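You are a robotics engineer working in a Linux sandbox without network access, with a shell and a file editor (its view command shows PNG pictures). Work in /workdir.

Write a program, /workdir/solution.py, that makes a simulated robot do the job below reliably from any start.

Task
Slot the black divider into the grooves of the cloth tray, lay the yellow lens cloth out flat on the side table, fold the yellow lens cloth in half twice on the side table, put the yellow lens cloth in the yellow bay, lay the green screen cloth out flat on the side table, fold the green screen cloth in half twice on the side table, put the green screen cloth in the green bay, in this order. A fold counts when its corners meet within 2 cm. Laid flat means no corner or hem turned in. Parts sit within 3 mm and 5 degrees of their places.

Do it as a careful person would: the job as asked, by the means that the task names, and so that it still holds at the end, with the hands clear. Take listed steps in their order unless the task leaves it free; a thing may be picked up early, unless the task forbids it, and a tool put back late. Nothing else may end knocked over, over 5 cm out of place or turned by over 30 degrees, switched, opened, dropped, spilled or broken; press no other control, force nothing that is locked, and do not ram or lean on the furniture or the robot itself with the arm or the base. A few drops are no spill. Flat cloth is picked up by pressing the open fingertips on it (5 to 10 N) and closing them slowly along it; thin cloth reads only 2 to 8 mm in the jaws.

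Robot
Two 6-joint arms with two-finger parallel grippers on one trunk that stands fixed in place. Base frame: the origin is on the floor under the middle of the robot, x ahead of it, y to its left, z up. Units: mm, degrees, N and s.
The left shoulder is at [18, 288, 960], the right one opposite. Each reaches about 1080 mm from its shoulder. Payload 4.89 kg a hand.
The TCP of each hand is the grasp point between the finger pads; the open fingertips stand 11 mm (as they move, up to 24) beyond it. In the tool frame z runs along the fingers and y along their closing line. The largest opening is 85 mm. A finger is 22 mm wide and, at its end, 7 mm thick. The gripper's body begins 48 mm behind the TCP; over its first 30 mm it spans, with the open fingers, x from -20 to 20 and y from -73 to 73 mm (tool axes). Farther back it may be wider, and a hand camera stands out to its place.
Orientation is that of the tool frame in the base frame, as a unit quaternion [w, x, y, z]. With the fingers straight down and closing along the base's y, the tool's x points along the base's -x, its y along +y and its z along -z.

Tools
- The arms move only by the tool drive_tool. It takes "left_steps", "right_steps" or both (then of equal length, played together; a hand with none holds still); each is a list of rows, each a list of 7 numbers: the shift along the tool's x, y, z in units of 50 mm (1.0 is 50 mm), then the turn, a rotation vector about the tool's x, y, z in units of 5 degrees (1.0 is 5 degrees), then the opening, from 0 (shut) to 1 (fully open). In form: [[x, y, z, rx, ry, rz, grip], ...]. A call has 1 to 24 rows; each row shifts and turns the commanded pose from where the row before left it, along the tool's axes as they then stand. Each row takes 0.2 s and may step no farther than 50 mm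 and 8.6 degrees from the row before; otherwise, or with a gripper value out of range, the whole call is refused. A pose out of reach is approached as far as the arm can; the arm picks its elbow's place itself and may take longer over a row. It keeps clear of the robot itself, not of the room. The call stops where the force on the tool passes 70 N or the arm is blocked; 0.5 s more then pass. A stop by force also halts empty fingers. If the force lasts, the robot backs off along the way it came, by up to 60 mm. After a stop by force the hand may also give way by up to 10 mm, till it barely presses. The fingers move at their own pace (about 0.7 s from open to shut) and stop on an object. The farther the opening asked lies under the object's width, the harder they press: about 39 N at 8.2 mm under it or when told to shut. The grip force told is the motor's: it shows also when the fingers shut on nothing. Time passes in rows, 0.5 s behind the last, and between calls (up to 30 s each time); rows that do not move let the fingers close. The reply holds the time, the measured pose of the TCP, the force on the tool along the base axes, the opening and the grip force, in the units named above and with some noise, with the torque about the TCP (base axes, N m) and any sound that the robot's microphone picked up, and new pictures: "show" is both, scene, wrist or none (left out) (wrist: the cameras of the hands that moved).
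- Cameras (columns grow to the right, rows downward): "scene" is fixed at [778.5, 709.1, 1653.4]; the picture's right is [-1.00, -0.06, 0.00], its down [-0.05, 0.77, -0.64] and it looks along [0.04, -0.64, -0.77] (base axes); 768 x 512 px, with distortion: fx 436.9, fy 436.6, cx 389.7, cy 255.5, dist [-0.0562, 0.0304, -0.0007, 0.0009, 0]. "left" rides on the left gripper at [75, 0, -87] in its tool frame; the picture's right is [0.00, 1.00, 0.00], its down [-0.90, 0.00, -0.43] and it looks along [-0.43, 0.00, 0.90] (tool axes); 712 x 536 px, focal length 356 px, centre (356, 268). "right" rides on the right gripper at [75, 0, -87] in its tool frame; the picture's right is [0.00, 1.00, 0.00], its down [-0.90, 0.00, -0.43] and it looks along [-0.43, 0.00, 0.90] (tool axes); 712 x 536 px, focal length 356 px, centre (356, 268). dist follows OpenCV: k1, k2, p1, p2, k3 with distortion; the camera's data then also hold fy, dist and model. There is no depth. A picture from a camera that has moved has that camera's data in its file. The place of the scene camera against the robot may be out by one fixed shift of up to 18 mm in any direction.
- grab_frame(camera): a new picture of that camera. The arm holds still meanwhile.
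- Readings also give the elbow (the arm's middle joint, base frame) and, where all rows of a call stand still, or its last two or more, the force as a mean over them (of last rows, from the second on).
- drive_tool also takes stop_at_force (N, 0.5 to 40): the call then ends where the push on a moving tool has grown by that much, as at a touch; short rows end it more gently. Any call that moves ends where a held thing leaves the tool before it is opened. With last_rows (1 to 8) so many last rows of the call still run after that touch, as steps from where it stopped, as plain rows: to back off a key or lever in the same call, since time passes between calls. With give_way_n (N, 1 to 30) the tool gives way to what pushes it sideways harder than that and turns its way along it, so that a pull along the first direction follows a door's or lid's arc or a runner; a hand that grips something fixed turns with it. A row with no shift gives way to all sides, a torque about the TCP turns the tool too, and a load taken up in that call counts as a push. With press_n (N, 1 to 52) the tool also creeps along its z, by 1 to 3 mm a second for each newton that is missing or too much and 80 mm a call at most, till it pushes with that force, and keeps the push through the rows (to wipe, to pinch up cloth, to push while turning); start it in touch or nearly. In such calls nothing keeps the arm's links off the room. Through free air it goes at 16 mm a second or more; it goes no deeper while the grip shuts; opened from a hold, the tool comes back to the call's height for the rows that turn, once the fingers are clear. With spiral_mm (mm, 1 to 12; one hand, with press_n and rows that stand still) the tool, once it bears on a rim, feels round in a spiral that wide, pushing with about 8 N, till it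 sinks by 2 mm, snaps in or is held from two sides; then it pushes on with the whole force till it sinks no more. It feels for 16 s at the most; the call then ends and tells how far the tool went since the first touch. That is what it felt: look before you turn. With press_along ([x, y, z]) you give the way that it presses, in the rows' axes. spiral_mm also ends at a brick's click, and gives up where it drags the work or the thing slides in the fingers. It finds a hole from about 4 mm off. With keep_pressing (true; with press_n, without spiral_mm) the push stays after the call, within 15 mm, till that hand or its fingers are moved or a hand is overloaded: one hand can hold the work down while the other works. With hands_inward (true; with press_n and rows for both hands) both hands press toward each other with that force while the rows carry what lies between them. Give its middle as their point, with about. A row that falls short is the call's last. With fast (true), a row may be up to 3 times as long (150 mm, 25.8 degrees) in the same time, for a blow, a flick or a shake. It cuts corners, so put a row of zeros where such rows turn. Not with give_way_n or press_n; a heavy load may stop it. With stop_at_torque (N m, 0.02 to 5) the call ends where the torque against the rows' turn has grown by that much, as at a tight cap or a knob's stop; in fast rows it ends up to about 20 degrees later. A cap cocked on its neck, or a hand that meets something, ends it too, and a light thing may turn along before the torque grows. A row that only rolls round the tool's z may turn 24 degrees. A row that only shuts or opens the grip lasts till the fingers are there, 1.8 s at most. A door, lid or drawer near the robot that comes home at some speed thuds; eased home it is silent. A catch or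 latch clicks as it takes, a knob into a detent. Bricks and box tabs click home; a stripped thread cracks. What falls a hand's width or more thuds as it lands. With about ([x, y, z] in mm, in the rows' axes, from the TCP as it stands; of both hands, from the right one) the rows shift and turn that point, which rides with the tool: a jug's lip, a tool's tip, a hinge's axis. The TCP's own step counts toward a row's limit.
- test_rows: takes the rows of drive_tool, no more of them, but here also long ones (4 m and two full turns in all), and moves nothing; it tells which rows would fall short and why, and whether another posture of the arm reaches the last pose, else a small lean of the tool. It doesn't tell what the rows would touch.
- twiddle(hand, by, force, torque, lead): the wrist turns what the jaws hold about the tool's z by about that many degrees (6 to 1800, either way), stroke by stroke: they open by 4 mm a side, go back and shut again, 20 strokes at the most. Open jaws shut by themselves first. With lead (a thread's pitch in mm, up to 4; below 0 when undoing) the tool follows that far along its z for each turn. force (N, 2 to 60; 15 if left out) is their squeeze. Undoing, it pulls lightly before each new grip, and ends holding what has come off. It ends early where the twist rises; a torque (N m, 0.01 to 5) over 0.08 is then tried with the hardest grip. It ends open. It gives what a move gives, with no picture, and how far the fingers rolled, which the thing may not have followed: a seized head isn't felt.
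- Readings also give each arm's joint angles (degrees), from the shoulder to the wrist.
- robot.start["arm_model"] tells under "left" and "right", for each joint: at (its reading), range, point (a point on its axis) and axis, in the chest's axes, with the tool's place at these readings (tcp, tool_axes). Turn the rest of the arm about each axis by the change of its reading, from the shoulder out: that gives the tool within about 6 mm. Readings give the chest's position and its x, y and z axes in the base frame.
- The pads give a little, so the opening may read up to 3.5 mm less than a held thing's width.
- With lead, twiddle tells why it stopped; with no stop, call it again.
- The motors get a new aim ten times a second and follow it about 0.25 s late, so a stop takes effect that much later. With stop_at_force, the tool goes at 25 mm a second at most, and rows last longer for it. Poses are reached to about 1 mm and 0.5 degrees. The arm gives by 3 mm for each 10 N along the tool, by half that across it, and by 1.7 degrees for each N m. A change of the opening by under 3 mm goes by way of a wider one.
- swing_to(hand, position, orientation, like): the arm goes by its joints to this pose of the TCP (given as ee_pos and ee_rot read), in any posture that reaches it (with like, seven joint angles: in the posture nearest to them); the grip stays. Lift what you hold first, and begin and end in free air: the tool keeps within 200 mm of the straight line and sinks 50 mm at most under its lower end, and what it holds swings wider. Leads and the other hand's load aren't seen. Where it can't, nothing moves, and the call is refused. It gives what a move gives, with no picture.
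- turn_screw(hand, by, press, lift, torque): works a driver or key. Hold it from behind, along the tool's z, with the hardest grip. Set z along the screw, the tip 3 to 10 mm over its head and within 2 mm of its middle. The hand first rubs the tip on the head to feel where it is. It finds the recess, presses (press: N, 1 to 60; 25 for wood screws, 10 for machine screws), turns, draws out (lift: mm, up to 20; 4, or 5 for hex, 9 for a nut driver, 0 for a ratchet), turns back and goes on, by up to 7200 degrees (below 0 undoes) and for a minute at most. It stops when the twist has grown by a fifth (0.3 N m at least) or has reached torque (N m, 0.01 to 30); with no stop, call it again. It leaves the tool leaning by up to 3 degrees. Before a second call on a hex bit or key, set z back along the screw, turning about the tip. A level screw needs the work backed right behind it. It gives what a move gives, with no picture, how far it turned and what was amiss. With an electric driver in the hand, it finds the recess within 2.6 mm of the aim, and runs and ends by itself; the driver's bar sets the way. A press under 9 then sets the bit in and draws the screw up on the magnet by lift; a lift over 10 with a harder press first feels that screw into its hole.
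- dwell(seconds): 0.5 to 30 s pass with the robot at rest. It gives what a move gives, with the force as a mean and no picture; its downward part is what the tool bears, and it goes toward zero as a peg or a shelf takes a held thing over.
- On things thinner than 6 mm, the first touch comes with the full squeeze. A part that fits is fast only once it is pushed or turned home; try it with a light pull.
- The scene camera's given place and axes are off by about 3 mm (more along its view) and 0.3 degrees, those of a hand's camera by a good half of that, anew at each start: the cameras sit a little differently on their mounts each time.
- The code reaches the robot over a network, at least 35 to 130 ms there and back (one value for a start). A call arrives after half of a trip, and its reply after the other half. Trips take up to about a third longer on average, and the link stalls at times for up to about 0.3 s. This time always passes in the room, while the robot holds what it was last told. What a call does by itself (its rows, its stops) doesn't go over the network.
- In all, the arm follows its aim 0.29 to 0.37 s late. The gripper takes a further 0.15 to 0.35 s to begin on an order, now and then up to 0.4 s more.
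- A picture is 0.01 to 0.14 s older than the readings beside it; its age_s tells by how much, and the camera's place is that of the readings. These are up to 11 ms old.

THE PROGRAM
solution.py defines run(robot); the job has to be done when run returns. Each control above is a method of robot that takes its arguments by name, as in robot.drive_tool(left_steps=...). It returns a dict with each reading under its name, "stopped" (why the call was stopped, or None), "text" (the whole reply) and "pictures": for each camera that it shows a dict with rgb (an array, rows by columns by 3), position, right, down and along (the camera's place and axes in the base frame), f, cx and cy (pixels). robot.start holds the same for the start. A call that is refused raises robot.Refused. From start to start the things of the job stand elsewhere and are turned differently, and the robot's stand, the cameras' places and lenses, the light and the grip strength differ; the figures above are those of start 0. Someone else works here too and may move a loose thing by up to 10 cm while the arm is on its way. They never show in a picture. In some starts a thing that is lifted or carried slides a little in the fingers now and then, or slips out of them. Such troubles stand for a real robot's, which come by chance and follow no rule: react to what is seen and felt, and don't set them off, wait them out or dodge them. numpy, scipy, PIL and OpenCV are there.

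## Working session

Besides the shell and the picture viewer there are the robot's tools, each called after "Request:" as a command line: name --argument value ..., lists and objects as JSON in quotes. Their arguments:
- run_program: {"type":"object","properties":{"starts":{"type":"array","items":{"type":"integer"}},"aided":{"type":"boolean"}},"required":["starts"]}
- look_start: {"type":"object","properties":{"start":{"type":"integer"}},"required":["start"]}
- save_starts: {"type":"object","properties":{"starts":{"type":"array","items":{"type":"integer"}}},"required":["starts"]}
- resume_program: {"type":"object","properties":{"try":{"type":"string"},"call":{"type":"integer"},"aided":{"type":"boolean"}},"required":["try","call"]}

Start 0 reads:
clock: 0.0
left_ee_pos: [546.2, 126.2, 1076.6]
left_ee_rot: [0.0, 0.0, 1.0, 0.0]
left_force: [-0.4, 0.0, 0.8]
left_ft_torque: [0.03, 0.01, 0.0]
left_finger_gap: 85.2
left_gripper_force: 0.1
left_joint angles: [17.5, 8.8, 0.0, 90.2, 99.1, 90.0, 17.5]
left_elbow: [118.5, 394.5, 1380.6]
right_ee_pos: [507.2, -423.2, 1042.8]
right_ee_rot: [0.0, 0.0, 1.0, 0.0]
right_force: [-0.6, -0.3, 0.9]
right_ft_torque: [0.02, 0.02, -0.02]
right_finger_gap: 85.4
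right_gripper_force: 0.1
right_joint angles: [-17.8, -7.2, 0.0, 111.5, 104.3, 90.0, -17.8]
right_elbow: [11.9, -397.0, 1382.2]
chest position: [-0.0, 0.0, 960.0]
chest axes: [[1.0, 0.0, 0.0], [0.0, 1.0, 0.0], [0.0, 0.0, 1.0]]
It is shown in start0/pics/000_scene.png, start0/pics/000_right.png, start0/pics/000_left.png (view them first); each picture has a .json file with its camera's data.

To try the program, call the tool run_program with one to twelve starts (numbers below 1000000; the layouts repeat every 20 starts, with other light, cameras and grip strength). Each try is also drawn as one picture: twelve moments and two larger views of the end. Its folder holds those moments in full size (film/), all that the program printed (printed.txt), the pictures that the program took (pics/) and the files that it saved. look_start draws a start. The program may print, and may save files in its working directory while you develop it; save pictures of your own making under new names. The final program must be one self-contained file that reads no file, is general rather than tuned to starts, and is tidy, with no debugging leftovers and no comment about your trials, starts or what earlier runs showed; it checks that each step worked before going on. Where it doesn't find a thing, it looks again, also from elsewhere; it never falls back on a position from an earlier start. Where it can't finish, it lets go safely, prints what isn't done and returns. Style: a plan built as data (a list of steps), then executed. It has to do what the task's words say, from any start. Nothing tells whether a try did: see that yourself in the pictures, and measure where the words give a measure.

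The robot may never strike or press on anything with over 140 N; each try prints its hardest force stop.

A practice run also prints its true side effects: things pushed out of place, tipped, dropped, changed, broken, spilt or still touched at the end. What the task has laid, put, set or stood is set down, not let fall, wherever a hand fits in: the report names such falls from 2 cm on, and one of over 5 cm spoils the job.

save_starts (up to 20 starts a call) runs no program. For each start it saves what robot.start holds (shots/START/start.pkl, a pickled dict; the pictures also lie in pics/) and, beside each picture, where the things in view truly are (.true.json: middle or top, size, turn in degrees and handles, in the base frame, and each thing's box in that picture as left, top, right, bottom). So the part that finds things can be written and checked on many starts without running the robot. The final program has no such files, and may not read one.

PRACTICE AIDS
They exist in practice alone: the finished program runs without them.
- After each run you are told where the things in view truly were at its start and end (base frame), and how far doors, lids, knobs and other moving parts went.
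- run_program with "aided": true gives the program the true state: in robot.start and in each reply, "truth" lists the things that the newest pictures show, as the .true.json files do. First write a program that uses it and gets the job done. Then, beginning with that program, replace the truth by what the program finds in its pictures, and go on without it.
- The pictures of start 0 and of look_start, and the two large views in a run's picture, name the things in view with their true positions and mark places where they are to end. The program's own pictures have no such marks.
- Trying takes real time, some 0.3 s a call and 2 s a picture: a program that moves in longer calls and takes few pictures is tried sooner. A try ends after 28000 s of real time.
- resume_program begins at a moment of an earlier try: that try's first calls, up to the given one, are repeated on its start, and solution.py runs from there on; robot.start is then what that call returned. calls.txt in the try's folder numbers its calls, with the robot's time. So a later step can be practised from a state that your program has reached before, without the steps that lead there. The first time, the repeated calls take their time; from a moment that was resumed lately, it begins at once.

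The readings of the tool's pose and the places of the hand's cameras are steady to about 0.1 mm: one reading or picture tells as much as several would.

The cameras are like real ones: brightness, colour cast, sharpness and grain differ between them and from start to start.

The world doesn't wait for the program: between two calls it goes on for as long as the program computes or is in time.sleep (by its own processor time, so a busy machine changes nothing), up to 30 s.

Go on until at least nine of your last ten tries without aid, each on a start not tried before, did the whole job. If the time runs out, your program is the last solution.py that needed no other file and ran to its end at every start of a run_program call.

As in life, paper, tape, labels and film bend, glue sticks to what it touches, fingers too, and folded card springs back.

```bash
cd /workdir; ls -laR . | head -50; cat start0/pics/*.json; nproc; free -g; python3 -c "import cv2, scipy, numpy; print(cv2.__version__, scipy.__version__, numpy.__version__)"
```

```text
.:
total 16
drwxr-xr-x  4 agent agent 4096 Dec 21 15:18 .
drwxr-xr-x 22 root  root  4096 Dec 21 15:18 ..
drwxr-xr-x  2 agent agent 4096 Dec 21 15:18 pics
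drwxr-xr-x  3 agent agent 4096 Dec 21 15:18 start0

./pics:
total 8
drwxr-xr-x 2 agent agent 4096 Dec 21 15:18 .
drwxr-xr-x 4 agent agent 4096 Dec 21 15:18 ..

./start0:
total 12
drwxr-xr-x 3 agent agent 4096 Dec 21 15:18 .
drwxr-xr-x 4 agent agent 4096 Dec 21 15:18 ..
drwxr-xr-x 2 agent agent 4096 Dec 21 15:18 pics

./start0/pics:
total 1384
drwxr-xr-x 2 agent agent   4096 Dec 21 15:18 .
drwxr-xr-x 3 agent agent   4096 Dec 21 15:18 ..
-rw-r--r-- 1 agent agent    193 Jan  1  1970 000_left.json
-rw-r--r-- 1 agent agent 484613 Jan  1  1970 000_left.png
-rw-r--r-- 1 agent agent    193 Jan  1  1970 000_right.json
-rw-r--r-- 1 agent agent 441425 Jan  1  1970 000_right.png
-rw-r--r-- 1 agent agent    276 Jan  1  1970 000_scene.json
-rw-r--r-- 1 agent agent 463339 Jan  1  1970 000_scene.png
{"position": [470.6, 126.5, 1163.2], "right": [0.0002, 1.0, 0.0004], "down": [0.9024, -0.0003, 0.4308], "along": [0.4308, 0.0003, -0.9024], "f": 355.9, "cx": 356.0, "cy": 268.0, "age_s": 0.025}{"position": [432.2, -422.3, 1128.4], "right": [0.0006, 1.0, 0.001], "down": [0.9026, -0.0009, 0.4306], "along": [0.4306, 0.0007, -0.9026], "f": 355.9, "cx": 356.0, "cy": 268.0, "age_s": 0.043}{"position": [778.5, 709.1, 1653.4], "right": [-0.9982, -0.0604, 0.0], "down": [-0.0464, 0.7671, -0.6399], "along": [0.0386, -0.6387, -0.7685], "f": 436.9, "cx": 389.7, "cy": 255.5, "fy": 436.6, "dist": [-0.0562, 0.0304, -0.0007, 0.0009, 0], "model": "radial", "age_s": 0.123}2
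               total        used        free      shared  buff/cache   available
Mem:               3           0           3           0           0           3
Swap:              0           0           0
4.12.0 1.16.1 2.3.5
```

View /workdir/start0/pics/000_scene.png

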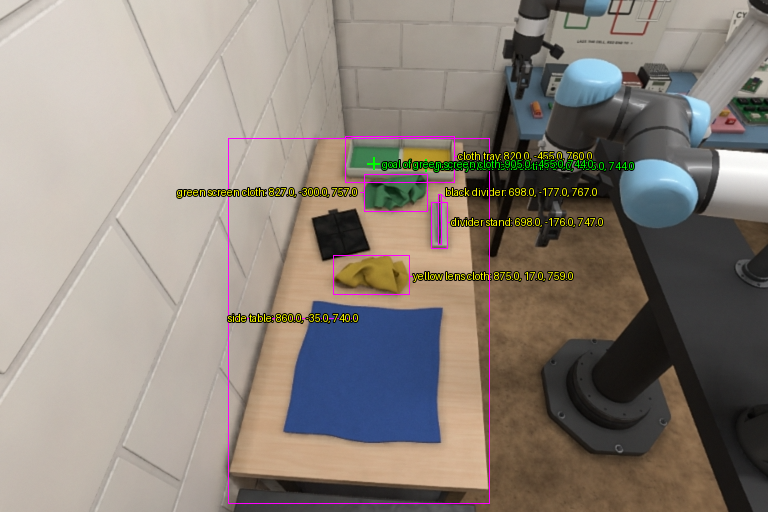

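View /workdir/start0/pics/000_right.png

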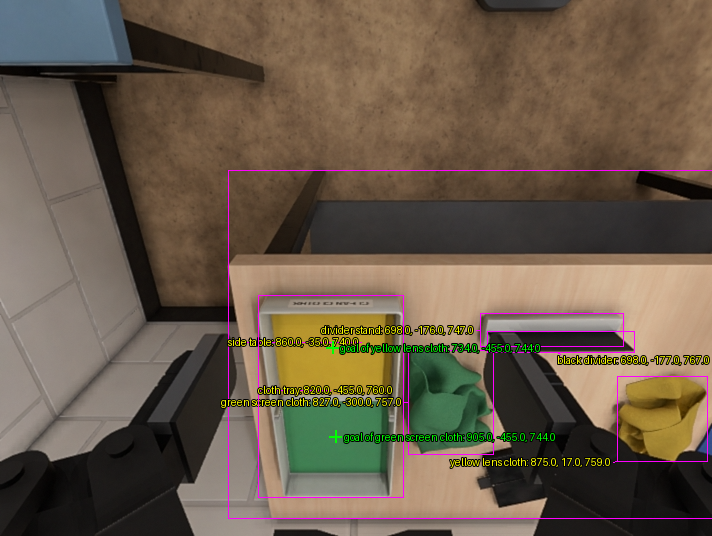

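View /workdir/start0/pics/000_left.png

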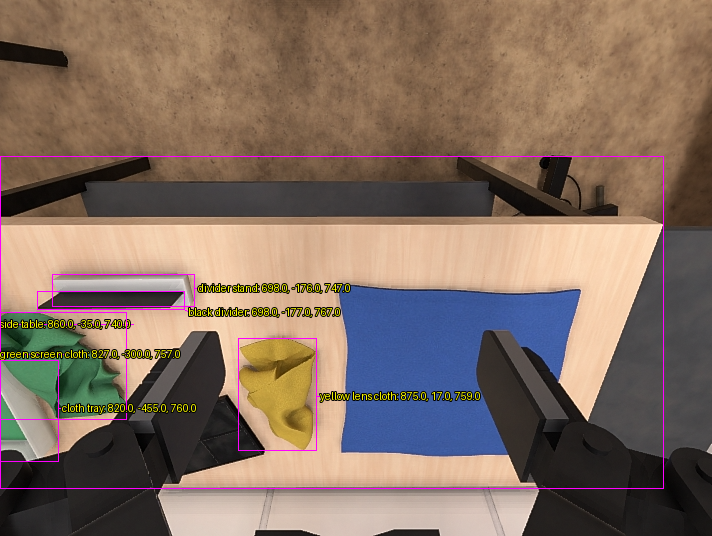

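Request:
save_starts --starts '[0,1,2,3,4,5,6,7,8,9,10,11,12,13,14,15,16,17,18,19]'

```text
shots/0: start.pkl, pics/000_scene.true.json, pics/000_right.true.json, pics/000_left.true.json
shots/1: start.pkl, pics/000_scene.true.json, pics/000_right.true.json, pics/000_left.true.json
shots/2: start.pkl, pics/000_scene.true.json, pics/000_right.true.json, pics/000_left.true.json
shots/3: start.pkl, pics/000_scene.true.json, pics/000_right.true.json, pics/000_left.true.json
shots/4: start.pkl, pics/000_scene.true.json, pics/000_right.true.json, pics/000_left.true.json
shots/5: start.pkl, pics/000_scene.true.json, pics/000_right.true.json, pics/000_left.true.json
shots/6: start.pkl, pics/000_scene.true.json, pics/000_right.true.json, pics/000_left.true.json
shots/7: start.pkl, pics/000_scene.true.json, pics/000_right.true.json, pics/000_left.true.json
shots/8: start.pkl, pics/000_scene.true.json, pics/000_right.true.json, pics/000_left.true.json
shots/9: start.pkl, pics/000_scene.true.json, pics/000_right.true.json, pics/000_left.true.json
shots/10: start.pkl, pics/000_scene.true.json, pics/000_right.true.json, pics/000_left.true.json
shots/11: start.pkl, pics/000_scene.true.json, pics/000_right.true.json, pics/000_left.true.json
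shots/12: start.pkl, pics/000_scene.true.json, pics/000_right.true.json, pics/000_left.true.json
shots/13: start.pkl, pics/000_scene.true.json, pics/000_right.true.json, pics/000_left.true.json
shots/14: start.pkl, pics/000_scene.true.json, pics/000_right.true.json, pics/000_left.true.json
shots/15: start.pkl, pics/000_scene.true.json, pics/000_right.true.json, pics/000_left.true.json
shots/16: start.pkl, pics/000_scene.true.json, pics/000_right.true.json, pics/000_left.true.json
shots/17: start.pkl, pics/000_scene.true.json, pics/000_right.true.json, pics/000_left.true.json
shots/18: start.pkl, pics/000_scene.true.json, pics/000_right.true.json, pics/000_left.true.json
shots/19: start.pkl, pics/000_scene.true.json, pics/000_right.true.json, pics/000_left.true.json
```

```bash
cd /workdir; ls shots/0 shots/0/pics; cat shots/0/pics/000_scene.true.json; echo; python3 -c "
import pickle
d=pickle.load(open('shots/0/start.pkl','rb'))
for k,v in d.items():
    if k=='pictures':
        for c,p in v.items(): print(c,{a:(b if a!='rgb' else b.shape) for a,b in p.items()})
    else: print(k,':',v)
"
```

```text
shots/0:
pics
start.pkl

shots/0/pics:
000_left.json
000_left.png
000_left.true.json
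000_right.json
000_right.png
000_right.true.json
000_scene.json
000_scene.png
000_scene.true.json
{"time_s": 0.0, "things": [{"name": "black divider", "centre": [698.0, -177.0, 767.0], "size": [160.0, 3.0, 46.0], "yaw": -90.0, "tilt": 0, "foot_top_z": [744.0, 790.0], "box": [438, 194, 441, 244]}, {"name": "yellow lens cloth", "centre": [875.0, 17.0, 759.0], "corners": [[803.0, 70.0, 746.0], [797.0, -41.0, 741.0], [900.0, -33.0, 749.0], [968.0, 49.0, 764.0]], "top_z": 796.0, "box": [333, 255, 409, 294]}, {"name": "side table", "top": [860.0, -35.0, 740.0], "size": [440.0, 1000.0], "yaw": 0.0, "box": [228, 138, 489, 503]}, {"name": "yellow bay", "top": [734.0, -455.0, 744.0], "size": [162.0, 163.0], "yaw": -90.0}, {"name": "green screen cloth", "centre": [827.0, -300.0, 757.0], "corners": [[916.0, -234.0, 741.0], [771.0, -255.0, 755.0], [734.0, -349.0, 745.0], [922.0, -322.0, 754.0]], "top_z": 796.0, "box": [364, 174, 427, 211]}, {"name": "green bay", "top": [905.0, -455.0, 744.0], "size": [162.0, 163.0], "yaw": -90.0}, {"name": "divider stand", "centre": [698.0, -176.0, 747.0], "size": [168.0, 40.0, 14.0], "yaw": -90.0, "tilt": 0, "foot_top_z": [740.0, 754.0], "box": [431, 202, 447, 248]}, {"name": "cloth tray", "centre": [820.0, -455.0, 760.0], "size": [168.0, 340.0, 40.0], "yaw": -90.0, "tilt": 0, "foot_top_z": [740.0, 780.0], "box": [345, 136, 454, 182]}]}
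stopped : None
text : clock: 0.0
left_ee_pos: [546.2, 126.2, 1076.6]
left_ee_rot: [0.0, 0.0, 1.0, 0.0]
left_force: [-0.4, 0.0, 0.8]
left_ft_torque: [0.03, 0.01, 0.0]
left_finger_gap: 85.2
left_gripper_force: 0.1
left_joint angles: [17.5, 8.8, 0.0, 90.2, 99.1, 90.0, 17.5]
left_elbow: [118.5, 394.5, 1380.6]
right_ee_pos: [507.2, -423.2, 1042.8]
right_ee_rot: [0.0, 0.0, 1.0, 0.0]
right_force: [-0.6, -0.3, 0.9]
right_ft_torque: [0.02, 0.02, -0.02]
right_finger_gap: 85.4
right_gripper_force: 0.1
right_joint angles: [-17.8, -7.2, 0.0, 111.5, 104.3, 90.0, -17.8]
right_elbow: [11.9, -397.0, 1382.2]
chest position: [-0.0, 0.0, 960.0]
chest axes: [[1.0, 0.0, 0.0], [0.0, 1.0, 0.0], [0.0, 0.0, 1.0]]
clock : 0.0
left_ee_pos : [546.2, 126.2, 1076.6]
left_ee_rot : [0.0, 0.0, 1.0, 0.0]
left_force : [-0.4, 0.0, 0.8]
left_ft_torque : [0.03, 0.01, 0.0]
left_finger_gap : 85.2
left_gripper_force : 0.1
left_joint angles : [17.5, 8.8, 0.0, 90.2, 99.1, 90.0, 17.5]
left_elbow : [118.5, 394.5, 1380.6]
right_ee_pos : [507.2, -423.2, 1042.8]
right_ee_rot : [0.0, 0.0, 1.0, 0.0]
right_force : [-0.6, -0.3, 0.9]
right_ft_torque : [0.02, 0.02, -0.02]
right_finger_gap : 85.4
right_gripper_force : 0.1
right_joint angles : [-17.8, -7.2, 0.0, 111.5, 104.3, 90.0, -17.8]
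right_elbow : [11.9, -397.0, 1382.2]
chest position : [-0.0, 0.0, 960.0]
chest axes : [[1.0, 0.0, 0.0], [0.0, 1.0, 0.0], [0.0, 0.0, 1.0]]
scene {'position': array([ 778.5,  709.1, 1653.4]), 'right': array([-0.9982, -0.0604,  0.    ]), 'down': array([-0.0464,  0.7671, -0.6399]), 'along': array([ 0.0386, -0.6387, -0.7685]), 'f': 436.9, 'cx': 389.7, 'cy': 255.5, 'fy': 436.6, 'dist': array([-0.0562,  0.0304, -0.0007,  0.0009,  0.    ]), 'model': 'radial', 'age_s': 0.123, 'rgb': (512, 768, 3)}
right {'position': array([ 432.2, -422.3, 1128.4]), 'right': array([6.e-04, 1.e+00, 1.e-03]), 'down': array([ 9.026e-01, -9.000e-04,  4.306e-01]), 'along': array([ 4.306e-01,  7.000e-04, -9.026e-01]), 'f': 355.9, 'cx': 356.0, 'cy': 268.0, 'age_s': 0.043, 'rgb': (536, 712, 3)}
left {'position': array([ 470.6,  126.5, 1163.2]), 'right': array([2.e-04, 1.e+00, 4.e-04]), 'down': array([ 9.024e-01, -3.000e-04,  4.308e-01]), 'along': array([ 4.308e-01,  3.000e-04, -9.024e-01]), 'f': 355.9, 'cx': 356.0, 'cy': 268.0, 'age_s': 0.025, 'rgb': (536, 712, 3)}
arm_model : {'left': {'at': [17.52, 8.8, 0.0, 90.25, 99.06, 89.99, 17.53], 'range': [[-170.0, 170.0], [-95.0, 112.0], [0.0, 0.0], [2.0, 164.0], [-66.0, 273.0], [-170.0, 170.0], [-175.0, 175.0]], 'point': [[60.0, 420.0, 0.0], [18.5, 288.4, 0.0], [18.5, 288.4, 0.0], [119.9, 393.8, 420.0], [489.1, 277.3, 358.4], [450.8, 156.1, 358.4], [546.2, 126.0, 258.4]], 'axis': [[0.0, 0.0, -1.0], [0.301, 0.9536, 0.0], [0.0, 0.0, 0.0], [0.301, 0.9536, 0.0], [-0.301, -0.9536, 0.0], [0.9536, -0.301, 0.0003], [-0.0002, 0.0003, 1.0]], 'slides': [False, False, False, False, False, False, False], 'tcp': [546.2, 126.0, 116.4], 'tool_axes': [[-1.0, -0.0002, -0.0002], [-0.0002, 1.0, -0.0003], [0.0002, -0.0003, -1.0]]}, 'right': {'at': [-17.85, -7.18, 0.0, 111.51, 104.33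, 90.0, -17.84], 'range': [[-170.0, 170.0], [-95.0, 112.0], [0.0, 0.0], [2.0, 164.0], [-66.0, 273.0], [-170.0, 170.0], [-175.0, 175.0]], 'point': [[60.0, -420.0, 0.0], [102.3, -288.6, 0.0], [102.3, -288.6, 0.0], [11.6, -397.1, 421.7], [373.1, -513.5, 324.6], [412.0, -392.6, 324.6], [507.2, -423.2, 224.6]], 'axis': [[0.0, 0.0, 1.0], [0.3065, 0.9519, 0.0], [0.0, 0.0, 0.0], [0.3065, 0.9519, 0.0], [-0.3065, -0.9519, 0.0], [-0.9519, 0.3065, 0.0], [0.0, 0.0, -1.0]], 'slides': [False, False, False, False, False, False, False], 'tcp': [507.2, -423.2, 82.6], 'tool_axes': [[-1.0, 0.0001, 0.0], [0.0001, 1.0, 0.0], [0.0, 0.0, -1.0]]}}
```

```bash
cd /workdir; mkdir -p dev; cat > dev/mont.py <<'E'
import pickle,cv2,numpy as np
ims=[]
for s in range(20):
    d=pickle.load(open(f'shots/{s}/start.pkl','rb'))
    im=d['pictures']['scene']['rgb'][:,:,::-1].copy()
    cv2.putText(im,str(s),(10,40),0,1.4,(0,0,255),3)
    ims.append(im)
for k in range(0,20,6):
    g=ims[k:k+6]
    while len(g)<6: g.append(np.zeros_like(ims[0]))
    cv2.imwrite(f'dev/m{k}.png',np.vstack([np.hstack(g[i:i+2]) for i in (0,2,4)]))
E
python3 dev/mont.py; python3 - <<'E'
import json
for s in range(20):
    print('---',s)
    seen={}
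    for c in ('scene','left','right'):
        t=json.load(open(f'/workdir/shots/{s}/pics/000_{c}.true.json'))
        for o in (t if isinstance(t,list) else t.get('things',t)):
            seen[o['name']]=o
    for n,o in seen.items():
        print(n,{k:v for k,v in o.items() if k not in('name','box')})
E
```

```text
--- 0
black divider {'centre': [698.0, -177.0, 767.0], 'size': [160.0, 3.0, 46.0], 'yaw': -90.0, 'tilt': 0, 'foot_top_z': [744.0, 790.0]}
yellow lens cloth {'centre': [875.0, 17.0, 759.0], 'corners': [[803.0, 70.0, 746.0], [797.0, -41.0, 741.0], [900.0, -33.0, 749.0], [968.0, 49.0, 764.0]], 'top_z': 796.0}
side table {'top': [860.0, -35.0, 740.0], 'size': [440.0, 1000.0], 'yaw': 0.0}
yellow bay {'top': [734.0, -455.0, 744.0], 'size': [162.0, 163.0], 'yaw': -90.0}
green screen cloth {'centre': [827.0, -300.0, 757.0], 'corners': [[916.0, -234.0, 741.0], [771.0, -255.0, 755.0], [734.0, -349.0, 745.0], [922.0, -322.0, 754.0]], 'top_z': 796.0}
green bay {'top': [905.0, -455.0, 744.0], 'size': [162.0, 163.0], 'yaw': -90.0}
divider stand {'centre': [698.0, -176.0, 747.0], 'size': [168.0, 40.0, 14.0], 'yaw': -90.0, 'tilt': 0, 'foot_top_z': [740.0, 754.0]}
cloth tray {'centre': [820.0, -455.0, 760.0], 'size': [168.0, 340.0, 40.0], 'yaw': -90.0, 'tilt': 0, 'foot_top_z': [740.0, 780.0]}
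--- 1
black divider {'centre': [661.0, -270.0, 767.0], 'size': [160.0, 3.0, 46.0], 'yaw': -90.0, 'tilt': 0, 'foot_top_z': [744.0, 790.0]}
yellow lens cloth {'centre': [875.0, 17.0, 759.0], 'corners': [[803.0, 70.0, 746.0], [797.0, -41.0, 741.0], [900.0, -33.0, 749.0], [968.0, 49.0, 764.0]], 'top_z': 796.0}
side table {'top': [860.0, -35.0, 740.0], 'size': [440.0, 1000.0], 'yaw': 0.0}
yellow bay {'top': [734.0, -455.0, 744.0], 'size': [162.0, 163.0], 'yaw': -90.0}
green screen cloth {'centre': [827.0, -300.0, 757.0], 'corners': [[916.0, -234.0, 741.0], [771.0, -255.0, 755.0], [734.0, -349.0, 745.0], [922.0, -322.0, 754.0]], 'top_z': 796.0}
green bay {'top': [905.0, -455.0, 744.0], 'size': [162.0, 163.0], 'yaw': -90.0}
divider stand {'centre': [661.0, -269.0, 747.0], 'size': [168.0, 40.0, 14.0], 'yaw': -90.0, 'tilt': 0, 'foot_top_z': [740.0, 754.0]}
cloth tray {'centre': [820.0, -455.0, 760.0], 'size': [168.0, 340.0, 40.0], 'yaw': -90.0, 'tilt': 0, 'foot_top_z': [740.0, 780.0]}
--- 2
black divider {'centre': [659.0, -268.0, 767.0], 'size': [160.0, 3.0, 46.0], 'yaw': -87.0, 'tilt': 0, 'foot_top_z': [744.0, 790.0]}
yellow lens cloth {'centre': [875.0, 17.0, 759.0], 'corners': [[803.0, 70.0, 746.0], [797.0, -41.0, 741.0], [900.0, -33.0, 749.0], [968.0, 49.0, 764.0]], 'top_z': 796.0}
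side table {'top': [860.0, -35.0, 740.0], 'size': [440.0, 1000.0], 'yaw': 0.0}
yellow bay {'top': [734.0, -455.0, 744.0], 'size': [162.0, 163.0], 'yaw': -90.0}
green screen cloth {'centre': [827.0, -300.0, 757.0], 'corners': [[916.0, -234.0, 741.0], [771.0, -255.0, 755.0], [734.0, -349.0, 745.0], [922.0, -322.0, 754.0]], 'top_z': 796.0}
green bay {'top': [905.0, -455.0, 744.0], 'size': [162.0, 163.0], 'yaw': -90.0}
divider stand {'centre': [659.0, -267.0, 747.0], 'size': [168.0, 40.0, 14.0], 'yaw': -87.0, 'tilt': 0, 'foot_top_z': [740.0, 754.0]}
cloth tray {'centre': [820.0, -455.0, 760.0], 'size': [168.0, 340.0, 40.0], 'yaw': -90.0, 'tilt': 0, 'foot_top_z': [740.0, 780.0]}
--- 3
black divider {'centre': [667.0, -257.0, 767.0], 'size': [160.0, 3.0, 46.0], 'yaw': -94.0, 'tilt': 0, 'foot_top_z': [744.0, 790.0]}
yellow lens cloth {'centre': [875.0, 17.0, 759.0], 'corners': [[803.0, 70.0, 746.0], [797.0, -41.0, 741.0], [900.0, -33.0, 749.0], [968.0, 49.0, 764.0]], 'top_z': 796.0}
side table {'top': [860.0, -35.0, 740.0], 'size': [440.0, 1000.0], 'yaw': 0.0}
yellow bay {'top': [734.0, -455.0, 744.0], 'size': [162.0, 163.0], 'yaw': -90.0}
green screen cloth {'centre': [827.0, -300.0, 757.0], 'corners': [[916.0, -234.0, 741.0], [771.0, -255.0, 755.0], [734.0, -349.0, 745.0], [922.0, -322.0, 754.0]], 'top_z': 796.0}
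green bay {'top': [905.0, -455.0, 744.0], 'size': [162.0, 163.0], 'yaw': -90.0}
cloth tray {'centre': [820.0, -455.0, 760.0], 'size': [168.0, 340.0, 40.0], 'yaw': -90.0, 'tilt': 0, 'foot_top_z': [740.0, 780.0]}
divider stand {'centre': [667.0, -256.0, 747.0], 'size': [168.0, 40.0, 14.0], 'yaw': -94.0, 'tilt': 0, 'foot_top_z': [740.0, 754.0]}
--- 4
black divider {'centre': [689.0, -163.0, 767.0], 'size': [160.0, 3.0, 46.0], 'yaw': -108.0, 'tilt': 0, 'foot_top_z': [744.0, 790.0]}
yellow lens cloth {'centre': [875.0, 17.0, 759.0], 'corners': [[803.0, 70.0, 746.0], [797.0, -41.0, 741.0], [900.0, -33.0, 749.0], [968.0, 49.0, 764.0]], 'top_z': 796.0}
side table {'top': [860.0, -35.0, 740.0], 'size': [440.0, 1000.0], 'yaw': 0.0}
yellow bay {'top': [734.0, -455.0, 744.0], 'size': [162.0, 163.0], 'yaw': -90.0}
green screen cloth {'centre': [827.0, -300.0, 757.0], 'corners': [[916.0, -234.0, 741.0], [771.0, -255.0, 755.0], [734.0, -349.0, 745.0], [922.0, -322.0, 754.0]], 'top_z': 796.0}
green bay {'top': [905.0, -455.0, 744.0], 'size': [162.0, 163.0], 'yaw': -90.0}
divider stand {'centre': [689.0, -161.0, 747.0], 'size': [168.0, 40.0, 14.0], 'yaw': -108.0, 'tilt': 0, 'foot_top_z': [740.0, 754.0]}
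microfibre cloth {'centre': [861.0, 271.0, 743.0], 'corners': [[1023.0, 426.0, 744.0], [700.0, 428.0, 743.0], [691.0, 105.0, 743.0], [1015.0, 103.0, 743.0]], 'top_z': 745.0}
--- 5
black divider {'centre': [731.0, -179.0, 767.0], 'size': [160.0, 3.0, 46.0], 'yaw': -122.0, 'tilt': 0, 'foot_top_z': [744.0, 790.0]}
yellow lens cloth {'centre': [875.0, 17.0, 759.0], 'corners': [[803.0, 70.0, 746.0], [797.0, -41.0, 741.0], [900.0, -33.0, 749.0], [968.0, 49.0, 764.0]], 'top_z': 796.0}
side table {'top': [860.0, -35.0, 740.0], 'size': [440.0, 1000.0], 'yaw': 0.0}
yellow bay {'top': [734.0, -455.0, 744.0], 'size': [162.0, 163.0], 'yaw': -90.0}
green screen cloth {'centre': [827.0, -300.0, 757.0], 'corners': [[916.0, -234.0, 741.0], [771.0, -255.0, 755.0], [734.0, -349.0, 745.0], [922.0, -322.0, 754.0]], 'top_z': 796.0}
green bay {'top': [905.0, -455.0, 744.0], 'size': [162.0, 163.0], 'yaw': -90.0}
cloth tray {'centre': [820.0, -455.0, 760.0], 'size': [168.0, 340.0, 40.0], 'yaw': -90.0, 'tilt': 0, 'foot_top_z': [740.0, 780.0]}
divider stand {'centre': [732.0, -178.0, 747.0], 'size': [168.0, 40.0, 14.0], 'yaw': -122.0, 'tilt': 0, 'foot_top_z': [740.0, 754.0]}
--- 6
black divider {'centre': [679.0, -207.0, 767.0], 'size': [160.0, 3.0, 46.0], 'yaw': -89.0, 'tilt': 0, 'foot_top_z': [744.0, 790.0]}
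yellow lens cloth {'centre': [875.0, 17.0, 759.0], 'corners': [[803.0, 70.0, 746.0], [797.0, -41.0, 741.0], [900.0, -33.0, 749.0], [968.0, 49.0, 764.0]], 'top_z': 796.0}
side table {'top': [860.0, -35.0, 740.0], 'size': [440.0, 1000.0], 'yaw': 0.0}
yellow bay {'top': [734.0, -455.0, 744.0], 'size': [162.0, 163.0], 'yaw': -90.0}
green screen cloth {'centre': [827.0, -300.0, 757.0], 'corners': [[916.0, -234.0, 741.0], [771.0, -255.0, 755.0], [734.0, -349.0, 745.0], [922.0, -322.0, 754.0]], 'top_z': 796.0}
green bay {'top': [905.0, -455.0, 744.0], 'size': [162.0, 163.0], 'yaw': -90.0}
cloth tray {'centre': [820.0, -455.0, 760.0], 'size': [168.0, 340.0, 40.0], 'yaw': -90.0, 'tilt': 0, 'foot_top_z': [740.0, 780.0]}
divider stand {'centre': [679.0, -205.0, 747.0], 'size': [168.0, 40.0, 14.0], 'yaw': -89.0, 'tilt': 0, 'foot_top_z': [740.0, 754.0]}
microfibre cloth {'centre': [861.0, 271.0, 743.0], 'corners': [[1023.0, 426.0, 744.0], [700.0, 428.0, 743.0], [691.0, 105.0, 743.0], [1015.0, 103.0, 743.0]], 'top_z': 745.0}
orange cell {'centre': [323.0, -790.0, 754.0], 'size': [21.0, 21.0, 70.0], 'yaw': 180.0, 'tilt': 90, 'foot_top_z': [742.0, 767.0]}
--- 7
black divider {'centre': [673.0, -267.0, 767.0], 'size': [160.0, 3.0, 46.0], 'yaw': -85.0, 'tilt': 0, 'foot_top_z': [744.0, 790.0]}
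yellow lens cloth {'centre': [875.0, 17.0, 759.0], 'corners': [[803.0, 70.0, 746.0], [797.0, -41.0, 741.0], [900.0, -33.0, 749.0], [968.0, 49.0, 764.0]], 'top_z': 796.0}
side table {'top': [860.0, -35.0, 740.0], 'size': [440.0, 1000.0], 'yaw': 0.0}
yellow bay {'top': [734.0, -455.0, 744.0], 'size': [162.0, 163.0], 'yaw': -90.0}
green screen cloth {'centre': [827.0, -300.0, 757.0], 'corners': [[916.0, -234.0, 741.0], [771.0, -255.0, 755.0], [734.0, -349.0, 745.0], [922.0, -322.0, 754.0]], 'top_z': 796.0}
green bay {'top': [905.0, -455.0, 744.0], 'size': [162.0, 163.0], 'yaw': -90.0}
divider stand {'centre': [673.0, -266.0, 747.0], 'size': [168.0, 40.0, 14.0], 'yaw': -85.0, 'tilt': 0, 'foot_top_z': [740.0, 754.0]}
--- 8
black divider {'centre': [708.0, -196.0, 767.0], 'size': [160.0, 3.0, 46.0], 'yaw': -113.0, 'tilt': 0, 'foot_top_z': [744.0, 790.0]}
yellow lens cloth {'centre': [875.0, 17.0, 759.0], 'corners': [[803.0, 70.0, 746.0], [797.0, -41.0, 741.0], [900.0, -33.0, 749.0], [968.0, 49.0, 764.0]], 'top_z': 796.0}
side table {'top': [860.0, -35.0, 740.0], 'size': [440.0, 1000.0], 'yaw': 0.0}
yellow bay {'top': [734.0, -455.0, 744.0], 'size': [162.0, 163.0], 'yaw': -90.0}
green screen cloth {'centre': [827.0, -300.0, 757.0], 'corners': [[916.0, -234.0, 741.0], [771.0, -255.0, 755.0], [734.0, -349.0, 745.0], [922.0, -322.0, 754.0]], 'top_z': 796.0}
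green bay {'top': [905.0, -455.0, 744.0], 'size': [162.0, 163.0], 'yaw': -90.0}
divider stand {'centre': [708.0, -195.0, 747.0], 'size': [168.0, 40.0, 14.0], 'yaw': -113.0, 'tilt': 0, 'foot_top_z': [740.0, 754.0]}
microfibre cloth {'centre': [861.0, 271.0, 743.0], 'corners': [[1023.0, 426.0, 744.0], [700.0, 428.0, 743.0], [691.0, 105.0, 743.0], [1015.0, 103.0, 743.0]], 'top_z': 745.0}
--- 9
black divider {'centre': [724.0, -210.0, 767.0], 'size': [160.0, 3.0, 46.0], 'yaw': -92.0, 'tilt': 0, 'foot_top_z': [744.0, 790.0]}
yellow lens cloth {'centre': [875.0, 17.0, 759.0], 'corners': [[803.0, 70.0, 746.0], [797.0, -41.0, 741.0], [900.0, -33.0, 749.0], [968.0, 49.0, 764.0]], 'top_z': 796.0}
side table {'top': [860.0, -35.0, 740.0], 'size': [440.0, 1000.0], 'yaw': 0.0}
yellow bay {'top': [734.0, -455.0, 744.0], 'size': [162.0, 163.0], 'yaw': -90.0}
green screen cloth {'centre': [827.0, -300.0, 757.0], 'corners': [[916.0, -234.0, 741.0], [771.0, -255.0, 755.0], [734.0, -349.0, 745.0], [922.0, -322.0, 754.0]], 'top_z': 796.0}
green bay {'top': [905.0, -455.0, 744.0], 'size': [162.0, 163.0], 'yaw': -90.0}
cloth tray {'centre': [820.0, -455.0, 760.0], 'size': [168.0, 340.0, 40.0], 'yaw': -90.0, 'tilt': 0, 'foot_top_z': [740.0, 780.0]}
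divider stand {'centre': [724.0, -209.0, 747.0], 'size': [168.0, 40.0, 14.0], 'yaw': -92.0, 'tilt': 0, 'foot_top_z': [740.0, 754.0]}
microfibre cloth {'centre': [861.0, 271.0, 743.0], 'corners': [[1023.0, 426.0, 744.0], [700.0, 428.0, 743.0], [691.0, 105.0, 743.0], [1015.0, 103.0, 743.0]], 'top_z': 745.0}
--- 10
black divider {'centre': [709.0, -214.0, 767.0], 'size': [160.0, 3.0, 46.0], 'yaw': -89.0, 'tilt': 0, 'foot_top_z': [744.0, 790.0]}
yellow lens cloth {'centre': [875.0, 17.0, 759.0], 'corners': [[803.0, 70.0, 746.0], [797.0, -41.0, 741.0], [900.0, -33.0, 749.0], [968.0, 49.0, 764.0]], 'top_z': 796.0}
side table {'top': [860.0, -35.0, 740.0], 'size': [440.0, 1000.0], 'yaw': 0.0}
yellow bay {'top': [734.0, -455.0, 744.0], 'size': [162.0, 163.0], 'yaw': -90.0}
green screen cloth {'centre': [827.0, -300.0, 757.0], 'corners': [[916.0, -234.0, 741.0], [771.0, -255.0, 755.0], [734.0, -349.0, 745.0], [922.0, -322.0, 754.0]], 'top_z': 796.0}
green bay {'top': [905.0, -455.0, 744.0], 'size': [162.0, 163.0], 'yaw': -90.0}
divider stand {'centre': [709.0, -213.0, 747.0], 'size': [168.0, 40.0, 14.0], 'yaw': -89.0, 'tilt': 0, 'foot_top_z': [740.0, 754.0]}
cloth tray {'centre': [820.0, -455.0, 760.0], 'size': [168.0, 340.0, 40.0], 'yaw': -90.0, 'tilt': 0, 'foot_top_z': [740.0, 780.0]}
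microfibre cloth {'centre': [861.0, 271.0, 743.0], 'corners': [[1023.0, 426.0, 744.0], [700.0, 428.0, 743.0], [691.0, 105.0, 743.0], [1015.0, 103.0, 743.0]], 'top_z': 745.0}
new carbon filter {'centre': [981.0, -136.0, 745.0], 'size': [134.0, 10.0, 182.0], 'yaw': 20.0, 'tilt': 90, 'foot_top_z': [740.0, 750.0]}
--- 11
black divider {'centre': [666.0, -176.0, 767.0], 'size': [160.0, 3.0, 46.0], 'yaw': -88.0, 'tilt': 0, 'foot_top_z': [744.0, 790.0]}
yellow lens cloth {'centre': [875.0, 17.0, 759.0], 'corners': [[803.0, 70.0, 746.0], [797.0, -41.0, 741.0], [900.0, -33.0, 749.0], [968.0, 49.0, 764.0]], 'top_z': 796.0}
side table {'top': [860.0, -35.0, 740.0], 'size': [440.0, 1000.0], 'yaw': 0.0}
yellow bay {'top': [734.0, -455.0, 744.0], 'size': [162.0, 163.0], 'yaw': -90.0}
green screen cloth {'centre': [827.0, -300.0, 757.0], 'corners': [[916.0, -234.0, 741.0], [771.0, -255.0, 755.0], [734.0, -349.0, 745.0], [922.0, -322.0, 754.0]], 'top_z': 796.0}
green bay {'top': [905.0, -455.0, 744.0], 'size': [162.0, 163.0], 'yaw': -90.0}
cloth tray {'centre': [820.0, -455.0, 760.0], 'size': [168.0, 340.0, 40.0], 'yaw': -90.0, 'tilt': 0, 'foot_top_z': [740.0, 780.0]}
microfibre cloth {'centre': [861.0, 271.0, 743.0], 'corners': [[1023.0, 426.0, 744.0], [700.0, 428.0, 743.0], [691.0, 105.0, 743.0], [1015.0, 103.0, 743.0]], 'top_z': 745.0}
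divider stand {'centre': [666.0, -174.0, 747.0], 'size': [168.0, 40.0, 14.0], 'yaw': -88.0, 'tilt': 0, 'foot_top_z': [740.0, 754.0]}
--- 12
black divider {'centre': [698.0, -210.0, 767.0], 'size': [160.0, 3.0, 46.0], 'yaw': -109.0, 'tilt': 0, 'foot_top_z': [744.0, 790.0]}
yellow lens cloth {'centre': [875.0, 17.0, 759.0], 'corners': [[803.0, 70.0, 746.0], [797.0, -41.0, 741.0], [900.0, -33.0, 749.0], [968.0, 49.0, 764.0]], 'top_z': 796.0}
side table {'top': [860.0, -35.0, 740.0], 'size': [440.0, 1000.0], 'yaw': 0.0}
yellow bay {'top': [734.0, -455.0, 744.0], 'size': [162.0, 163.0], 'yaw': -90.0}
green screen cloth {'centre': [827.0, -300.0, 757.0], 'corners': [[916.0, -234.0, 741.0], [771.0, -255.0, 755.0], [734.0, -349.0, 745.0], [922.0, -322.0, 754.0]], 'top_z': 796.0}
green bay {'top': [905.0, -455.0, 744.0], 'size': [162.0, 163.0], 'yaw': -90.0}
cloth tray {'centre': [820.0, -455.0, 760.0], 'size': [168.0, 340.0, 40.0], 'yaw': -90.0, 'tilt': 0, 'foot_top_z': [740.0, 780.0]}
divider stand {'centre': [699.0, -209.0, 747.0], 'size': [168.0, 40.0, 14.0], 'yaw': -109.0, 'tilt': 0, 'foot_top_z': [740.0, 754.0]}
microfibre cloth {'centre': [861.0, 271.0, 743.0], 'corners': [[1023.0, 426.0, 744.0], [700.0, 428.0, 743.0], [691.0, 105.0, 743.0], [1015.0, 103.0, 743.0]], 'top_z': 745.0}
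--- 13
black divider {'centre': [673.0, -210.0, 767.0], 'size': [160.0, 3.0, 46.0], 'yaw': -77.0, 'tilt': 0, 'foot_top_z': [744.0, 790.0]}
yellow lens cloth {'centre': [875.0, 17.0, 759.0], 'corners': [[803.0, 70.0, 746.0], [797.0, -41.0, 741.0], [900.0, -33.0, 749.0], [968.0, 49.0, 764.0]], 'top_z': 796.0}
side table {'top': [860.0, -35.0, 740.0], 'size': [440.0, 1000.0], 'yaw': 0.0}
yellow bay {'top': [734.0, -455.0, 744.0], 'size': [162.0, 163.0], 'yaw': -90.0}
green screen cloth {'centre': [827.0, -300.0, 757.0], 'corners': [[916.0, -234.0, 741.0], [771.0, -255.0, 755.0], [734.0, -349.0, 745.0], [922.0, -322.0, 754.0]], 'top_z': 796.0}
green bay {'top': [905.0, -455.0, 744.0], 'size': [162.0, 163.0], 'yaw': -90.0}
divider stand {'centre': [672.0, -209.0, 747.0], 'size': [168.0, 40.0, 14.0], 'yaw': -77.0, 'tilt': 0, 'foot_top_z': [740.0, 754.0]}
cloth tray {'centre': [820.0, -455.0, 760.0], 'size': [168.0, 340.0, 40.0], 'yaw': -90.0, 'tilt': 0, 'foot_top_z': [740.0, 780.0]}
--- 14
black divider {'centre': [721.0, -204.0, 767.0], 'size': [160.0, 3.0, 46.0], 'yaw': -102.0, 'tilt': 0, 'foot_top_z': [744.0, 790.0]}
yellow lens cloth {'centre': [875.0, 17.0, 759.0], 'corners': [[803.0, 70.0, 746.0], [797.0, -41.0, 741.0], [900.0, -33.0, 749.0], [968.0, 49.0, 764.0]], 'top_z': 796.0}
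side table {'top': [860.0, -35.0, 740.0], 'size': [440.0, 1000.0], 'yaw': 0.0}
yellow bay {'top': [734.0, -455.0, 744.0], 'size': [162.0, 163.0], 'yaw': -90.0}
green screen cloth {'centre': [827.0, -300.0, 757.0], 'corners': [[916.0, -234.0, 741.0], [771.0, -255.0, 755.0], [734.0, -349.0, 745.0], [922.0, -322.0, 754.0]], 'top_z': 796.0}
green bay {'top': [905.0, -455.0, 744.0], 'size': [162.0, 163.0], 'yaw': -90.0}
divider stand {'centre': [722.0, -203.0, 747.0], 'size': [168.0, 40.0, 14.0], 'yaw': -102.0, 'tilt': 0, 'foot_top_z': [740.0, 754.0]}
cloth tray {'centre': [820.0, -455.0, 760.0], 'size': [168.0, 340.0, 40.0], 'yaw': -90.0, 'tilt': 0, 'foot_top_z': [740.0, 780.0]}
--- 15
black divider {'centre': [736.0, -168.0, 767.0], 'size': [160.0, 3.0, 46.0], 'yaw': -88.0, 'tilt': 0, 'foot_top_z': [744.0, 790.0]}
yellow lens cloth {'centre': [875.0, 17.0, 759.0], 'corners': [[803.0, 70.0, 746.0], [797.0, -41.0, 741.0], [900.0, -33.0, 749.0], [968.0, 49.0, 764.0]], 'top_z': 796.0}
side table {'top': [860.0, -35.0, 740.0], 'size': [440.0, 1000.0], 'yaw': 0.0}
yellow bay {'top': [734.0, -455.0, 744.0], 'size': [162.0, 163.0], 'yaw': -90.0}
green screen cloth {'centre': [827.0, -300.0, 757.0], 'corners': [[916.0, -234.0, 741.0], [771.0, -255.0, 755.0], [734.0, -349.0, 745.0], [922.0, -322.0, 754.0]], 'top_z': 796.0}
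green bay {'top': [905.0, -455.0, 744.0], 'size': [162.0, 163.0], 'yaw': -90.0}
microfibre cloth {'centre': [861.0, 271.0, 743.0], 'corners': [[1023.0, 426.0, 744.0], [700.0, 428.0, 743.0], [691.0, 105.0, 743.0], [1015.0, 103.0, 743.0]], 'top_z': 745.0}
divider stand {'centre': [736.0, -167.0, 747.0], 'size': [168.0, 40.0, 14.0], 'yaw': -88.0, 'tilt': 0, 'foot_top_z': [740.0, 754.0]}
cloth tray {'centre': [820.0, -455.0, 760.0], 'size': [168.0, 340.0, 40.0], 'yaw': -90.0, 'tilt': 0, 'foot_top_z': [740.0, 780.0]}
--- 16
black divider {'centre': [733.0, -211.0, 767.0], 'size': [160.0, 3.0, 46.0], 'yaw': -91.0, 'tilt': 0, 'foot_top_z': [744.0, 790.0]}
yellow lens cloth {'centre': [875.0, 17.0, 759.0], 'corners': [[803.0, 70.0, 746.0], [797.0, -41.0, 741.0], [900.0, -33.0, 749.0], [968.0, 49.0, 764.0]], 'top_z': 796.0}
side table {'top': [860.0, -35.0, 740.0], 'size': [440.0, 1000.0], 'yaw': 0.0}
yellow bay {'top': [734.0, -455.0, 744.0], 'size': [162.0, 163.0], 'yaw': -90.0}
green screen cloth {'centre': [828.0, -299.0, 757.0], 'corners': [[916.0, -234.0, 741.0], [769.0, -247.0, 748.0], [739.0, -346.0, 757.0], [922.0, -322.0, 753.0]], 'top_z': 796.0}
green bay {'top': [905.0, -455.0, 744.0], 'size': [162.0, 163.0], 'yaw': -90.0}
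divider stand {'centre': [733.0, -210.0, 747.0], 'size': [168.0, 40.0, 14.0], 'yaw': -91.0, 'tilt': 0, 'foot_top_z': [740.0, 754.0]}
cloth tray {'centre': [820.0, -455.0, 760.0], 'size': [168.0, 340.0, 40.0], 'yaw': -90.0, 'tilt': 0, 'foot_top_z': [740.0, 780.0]}
--- 17
black divider {'centre': [648.0, -209.0, 767.0], 'size': [160.0, 3.0, 46.0], 'yaw': -90.0, 'tilt': 0, 'foot_top_z': [744.0, 790.0]}
yellow lens cloth {'centre': [875.0, 17.0, 759.0], 'corners': [[803.0, 70.0, 746.0], [797.0, -41.0, 741.0], [900.0, -33.0, 749.0], [968.0, 49.0, 764.0]], 'top_z': 796.0}
side table {'top': [860.0, -35.0, 740.0], 'size': [440.0, 1000.0], 'yaw': 0.0}
yellow bay {'top': [734.0, -455.0, 744.0], 'size': [162.0, 163.0], 'yaw': -90.0}
green screen cloth {'centre': [827.0, -300.0, 757.0], 'corners': [[916.0, -234.0, 741.0], [771.0, -255.0, 755.0], [734.0, -349.0, 745.0], [922.0, -322.0, 754.0]], 'top_z': 796.0}
green bay {'top': [905.0, -455.0, 744.0], 'size': [162.0, 163.0], 'yaw': -90.0}
divider stand {'centre': [647.0, -208.0, 747.0], 'size': [168.0, 40.0, 14.0], 'yaw': -90.0, 'tilt': 0, 'foot_top_z': [740.0, 754.0]}
cloth tray {'centre': [820.0, -455.0, 760.0], 'size': [168.0, 340.0, 40.0], 'yaw': -90.0, 'tilt': 0, 'foot_top_z': [740.0, 780.0]}
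--- 18
black divider {'centre': [698.0, -186.0, 767.0], 'size': [160.0, 3.0, 46.0], 'yaw': -77.0, 'tilt': 0, 'foot_top_z': [744.0, 790.0]}
yellow lens cloth {'centre': [875.0, 17.0, 759.0], 'corners': [[803.0, 70.0, 746.0], [797.0, -41.0, 741.0], [900.0, -33.0, 749.0], [968.0, 49.0, 764.0]], 'top_z': 796.0}
side table {'top': [860.0, -35.0, 740.0], 'size': [440.0, 1000.0], 'yaw': 0.0}
yellow bay {'top': [734.0, -455.0, 744.0], 'size': [162.0, 163.0], 'yaw': -90.0}
green screen cloth {'centre': [827.0, -300.0, 757.0], 'corners': [[916.0, -234.0, 741.0], [771.0, -255.0, 755.0], [734.0, -349.0, 745.0], [922.0, -322.0, 754.0]], 'top_z': 796.0}
green bay {'top': [905.0, -455.0, 744.0], 'size': [162.0, 163.0], 'yaw': -90.0}
divider stand {'centre': [698.0, -184.0, 747.0], 'size': [168.0, 40.0, 14.0], 'yaw': -77.0, 'tilt': 0, 'foot_top_z': [740.0, 754.0]}
cloth tray {'centre': [820.0, -455.0, 760.0], 'size': [168.0, 340.0, 40.0], 'yaw': -90.0, 'tilt': 0, 'foot_top_z': [740.0, 780.0]}
--- 19
black divider {'centre': [662.0, -204.0, 767.0], 'size': [160.0, 3.0, 46.0], 'yaw': -100.0, 'tilt': 0, 'foot_top_z': [744.0, 790.0]}
yellow lens cloth {'centre': [875.0, 17.0, 759.0], 'corners': [[803.0, 70.0, 746.0], [797.0, -41.0, 741.0], [900.0, -33.0, 749.0], [968.0, 49.0, 764.0]], 'top_z': 796.0}
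side table {'top': [860.0, -35.0, 740.0], 'size': [440.0, 1000.0], 'yaw': 0.0}
yellow bay {'top': [734.0, -455.0, 744.0], 'size': [162.0, 163.0], 'yaw': -90.0}
green screen cloth {'centre': [827.0, -300.0, 757.0], 'corners': [[916.0, -234.0, 741.0], [771.0, -255.0, 755.0], [734.0, -349.0, 745.0], [922.0, -322.0, 754.0]], 'top_z': 796.0}
green bay {'top': [905.0, -455.0, 744.0], 'size': [162.0, 163.0], 'yaw': -90.0}
divider stand {'centre': [663.0, -203.0, 747.0], 'size': [168.0, 40.0, 14.0], 'yaw': -100.0, 'tilt': 0, 'foot_top_z': [740.0, 754.0]}
```

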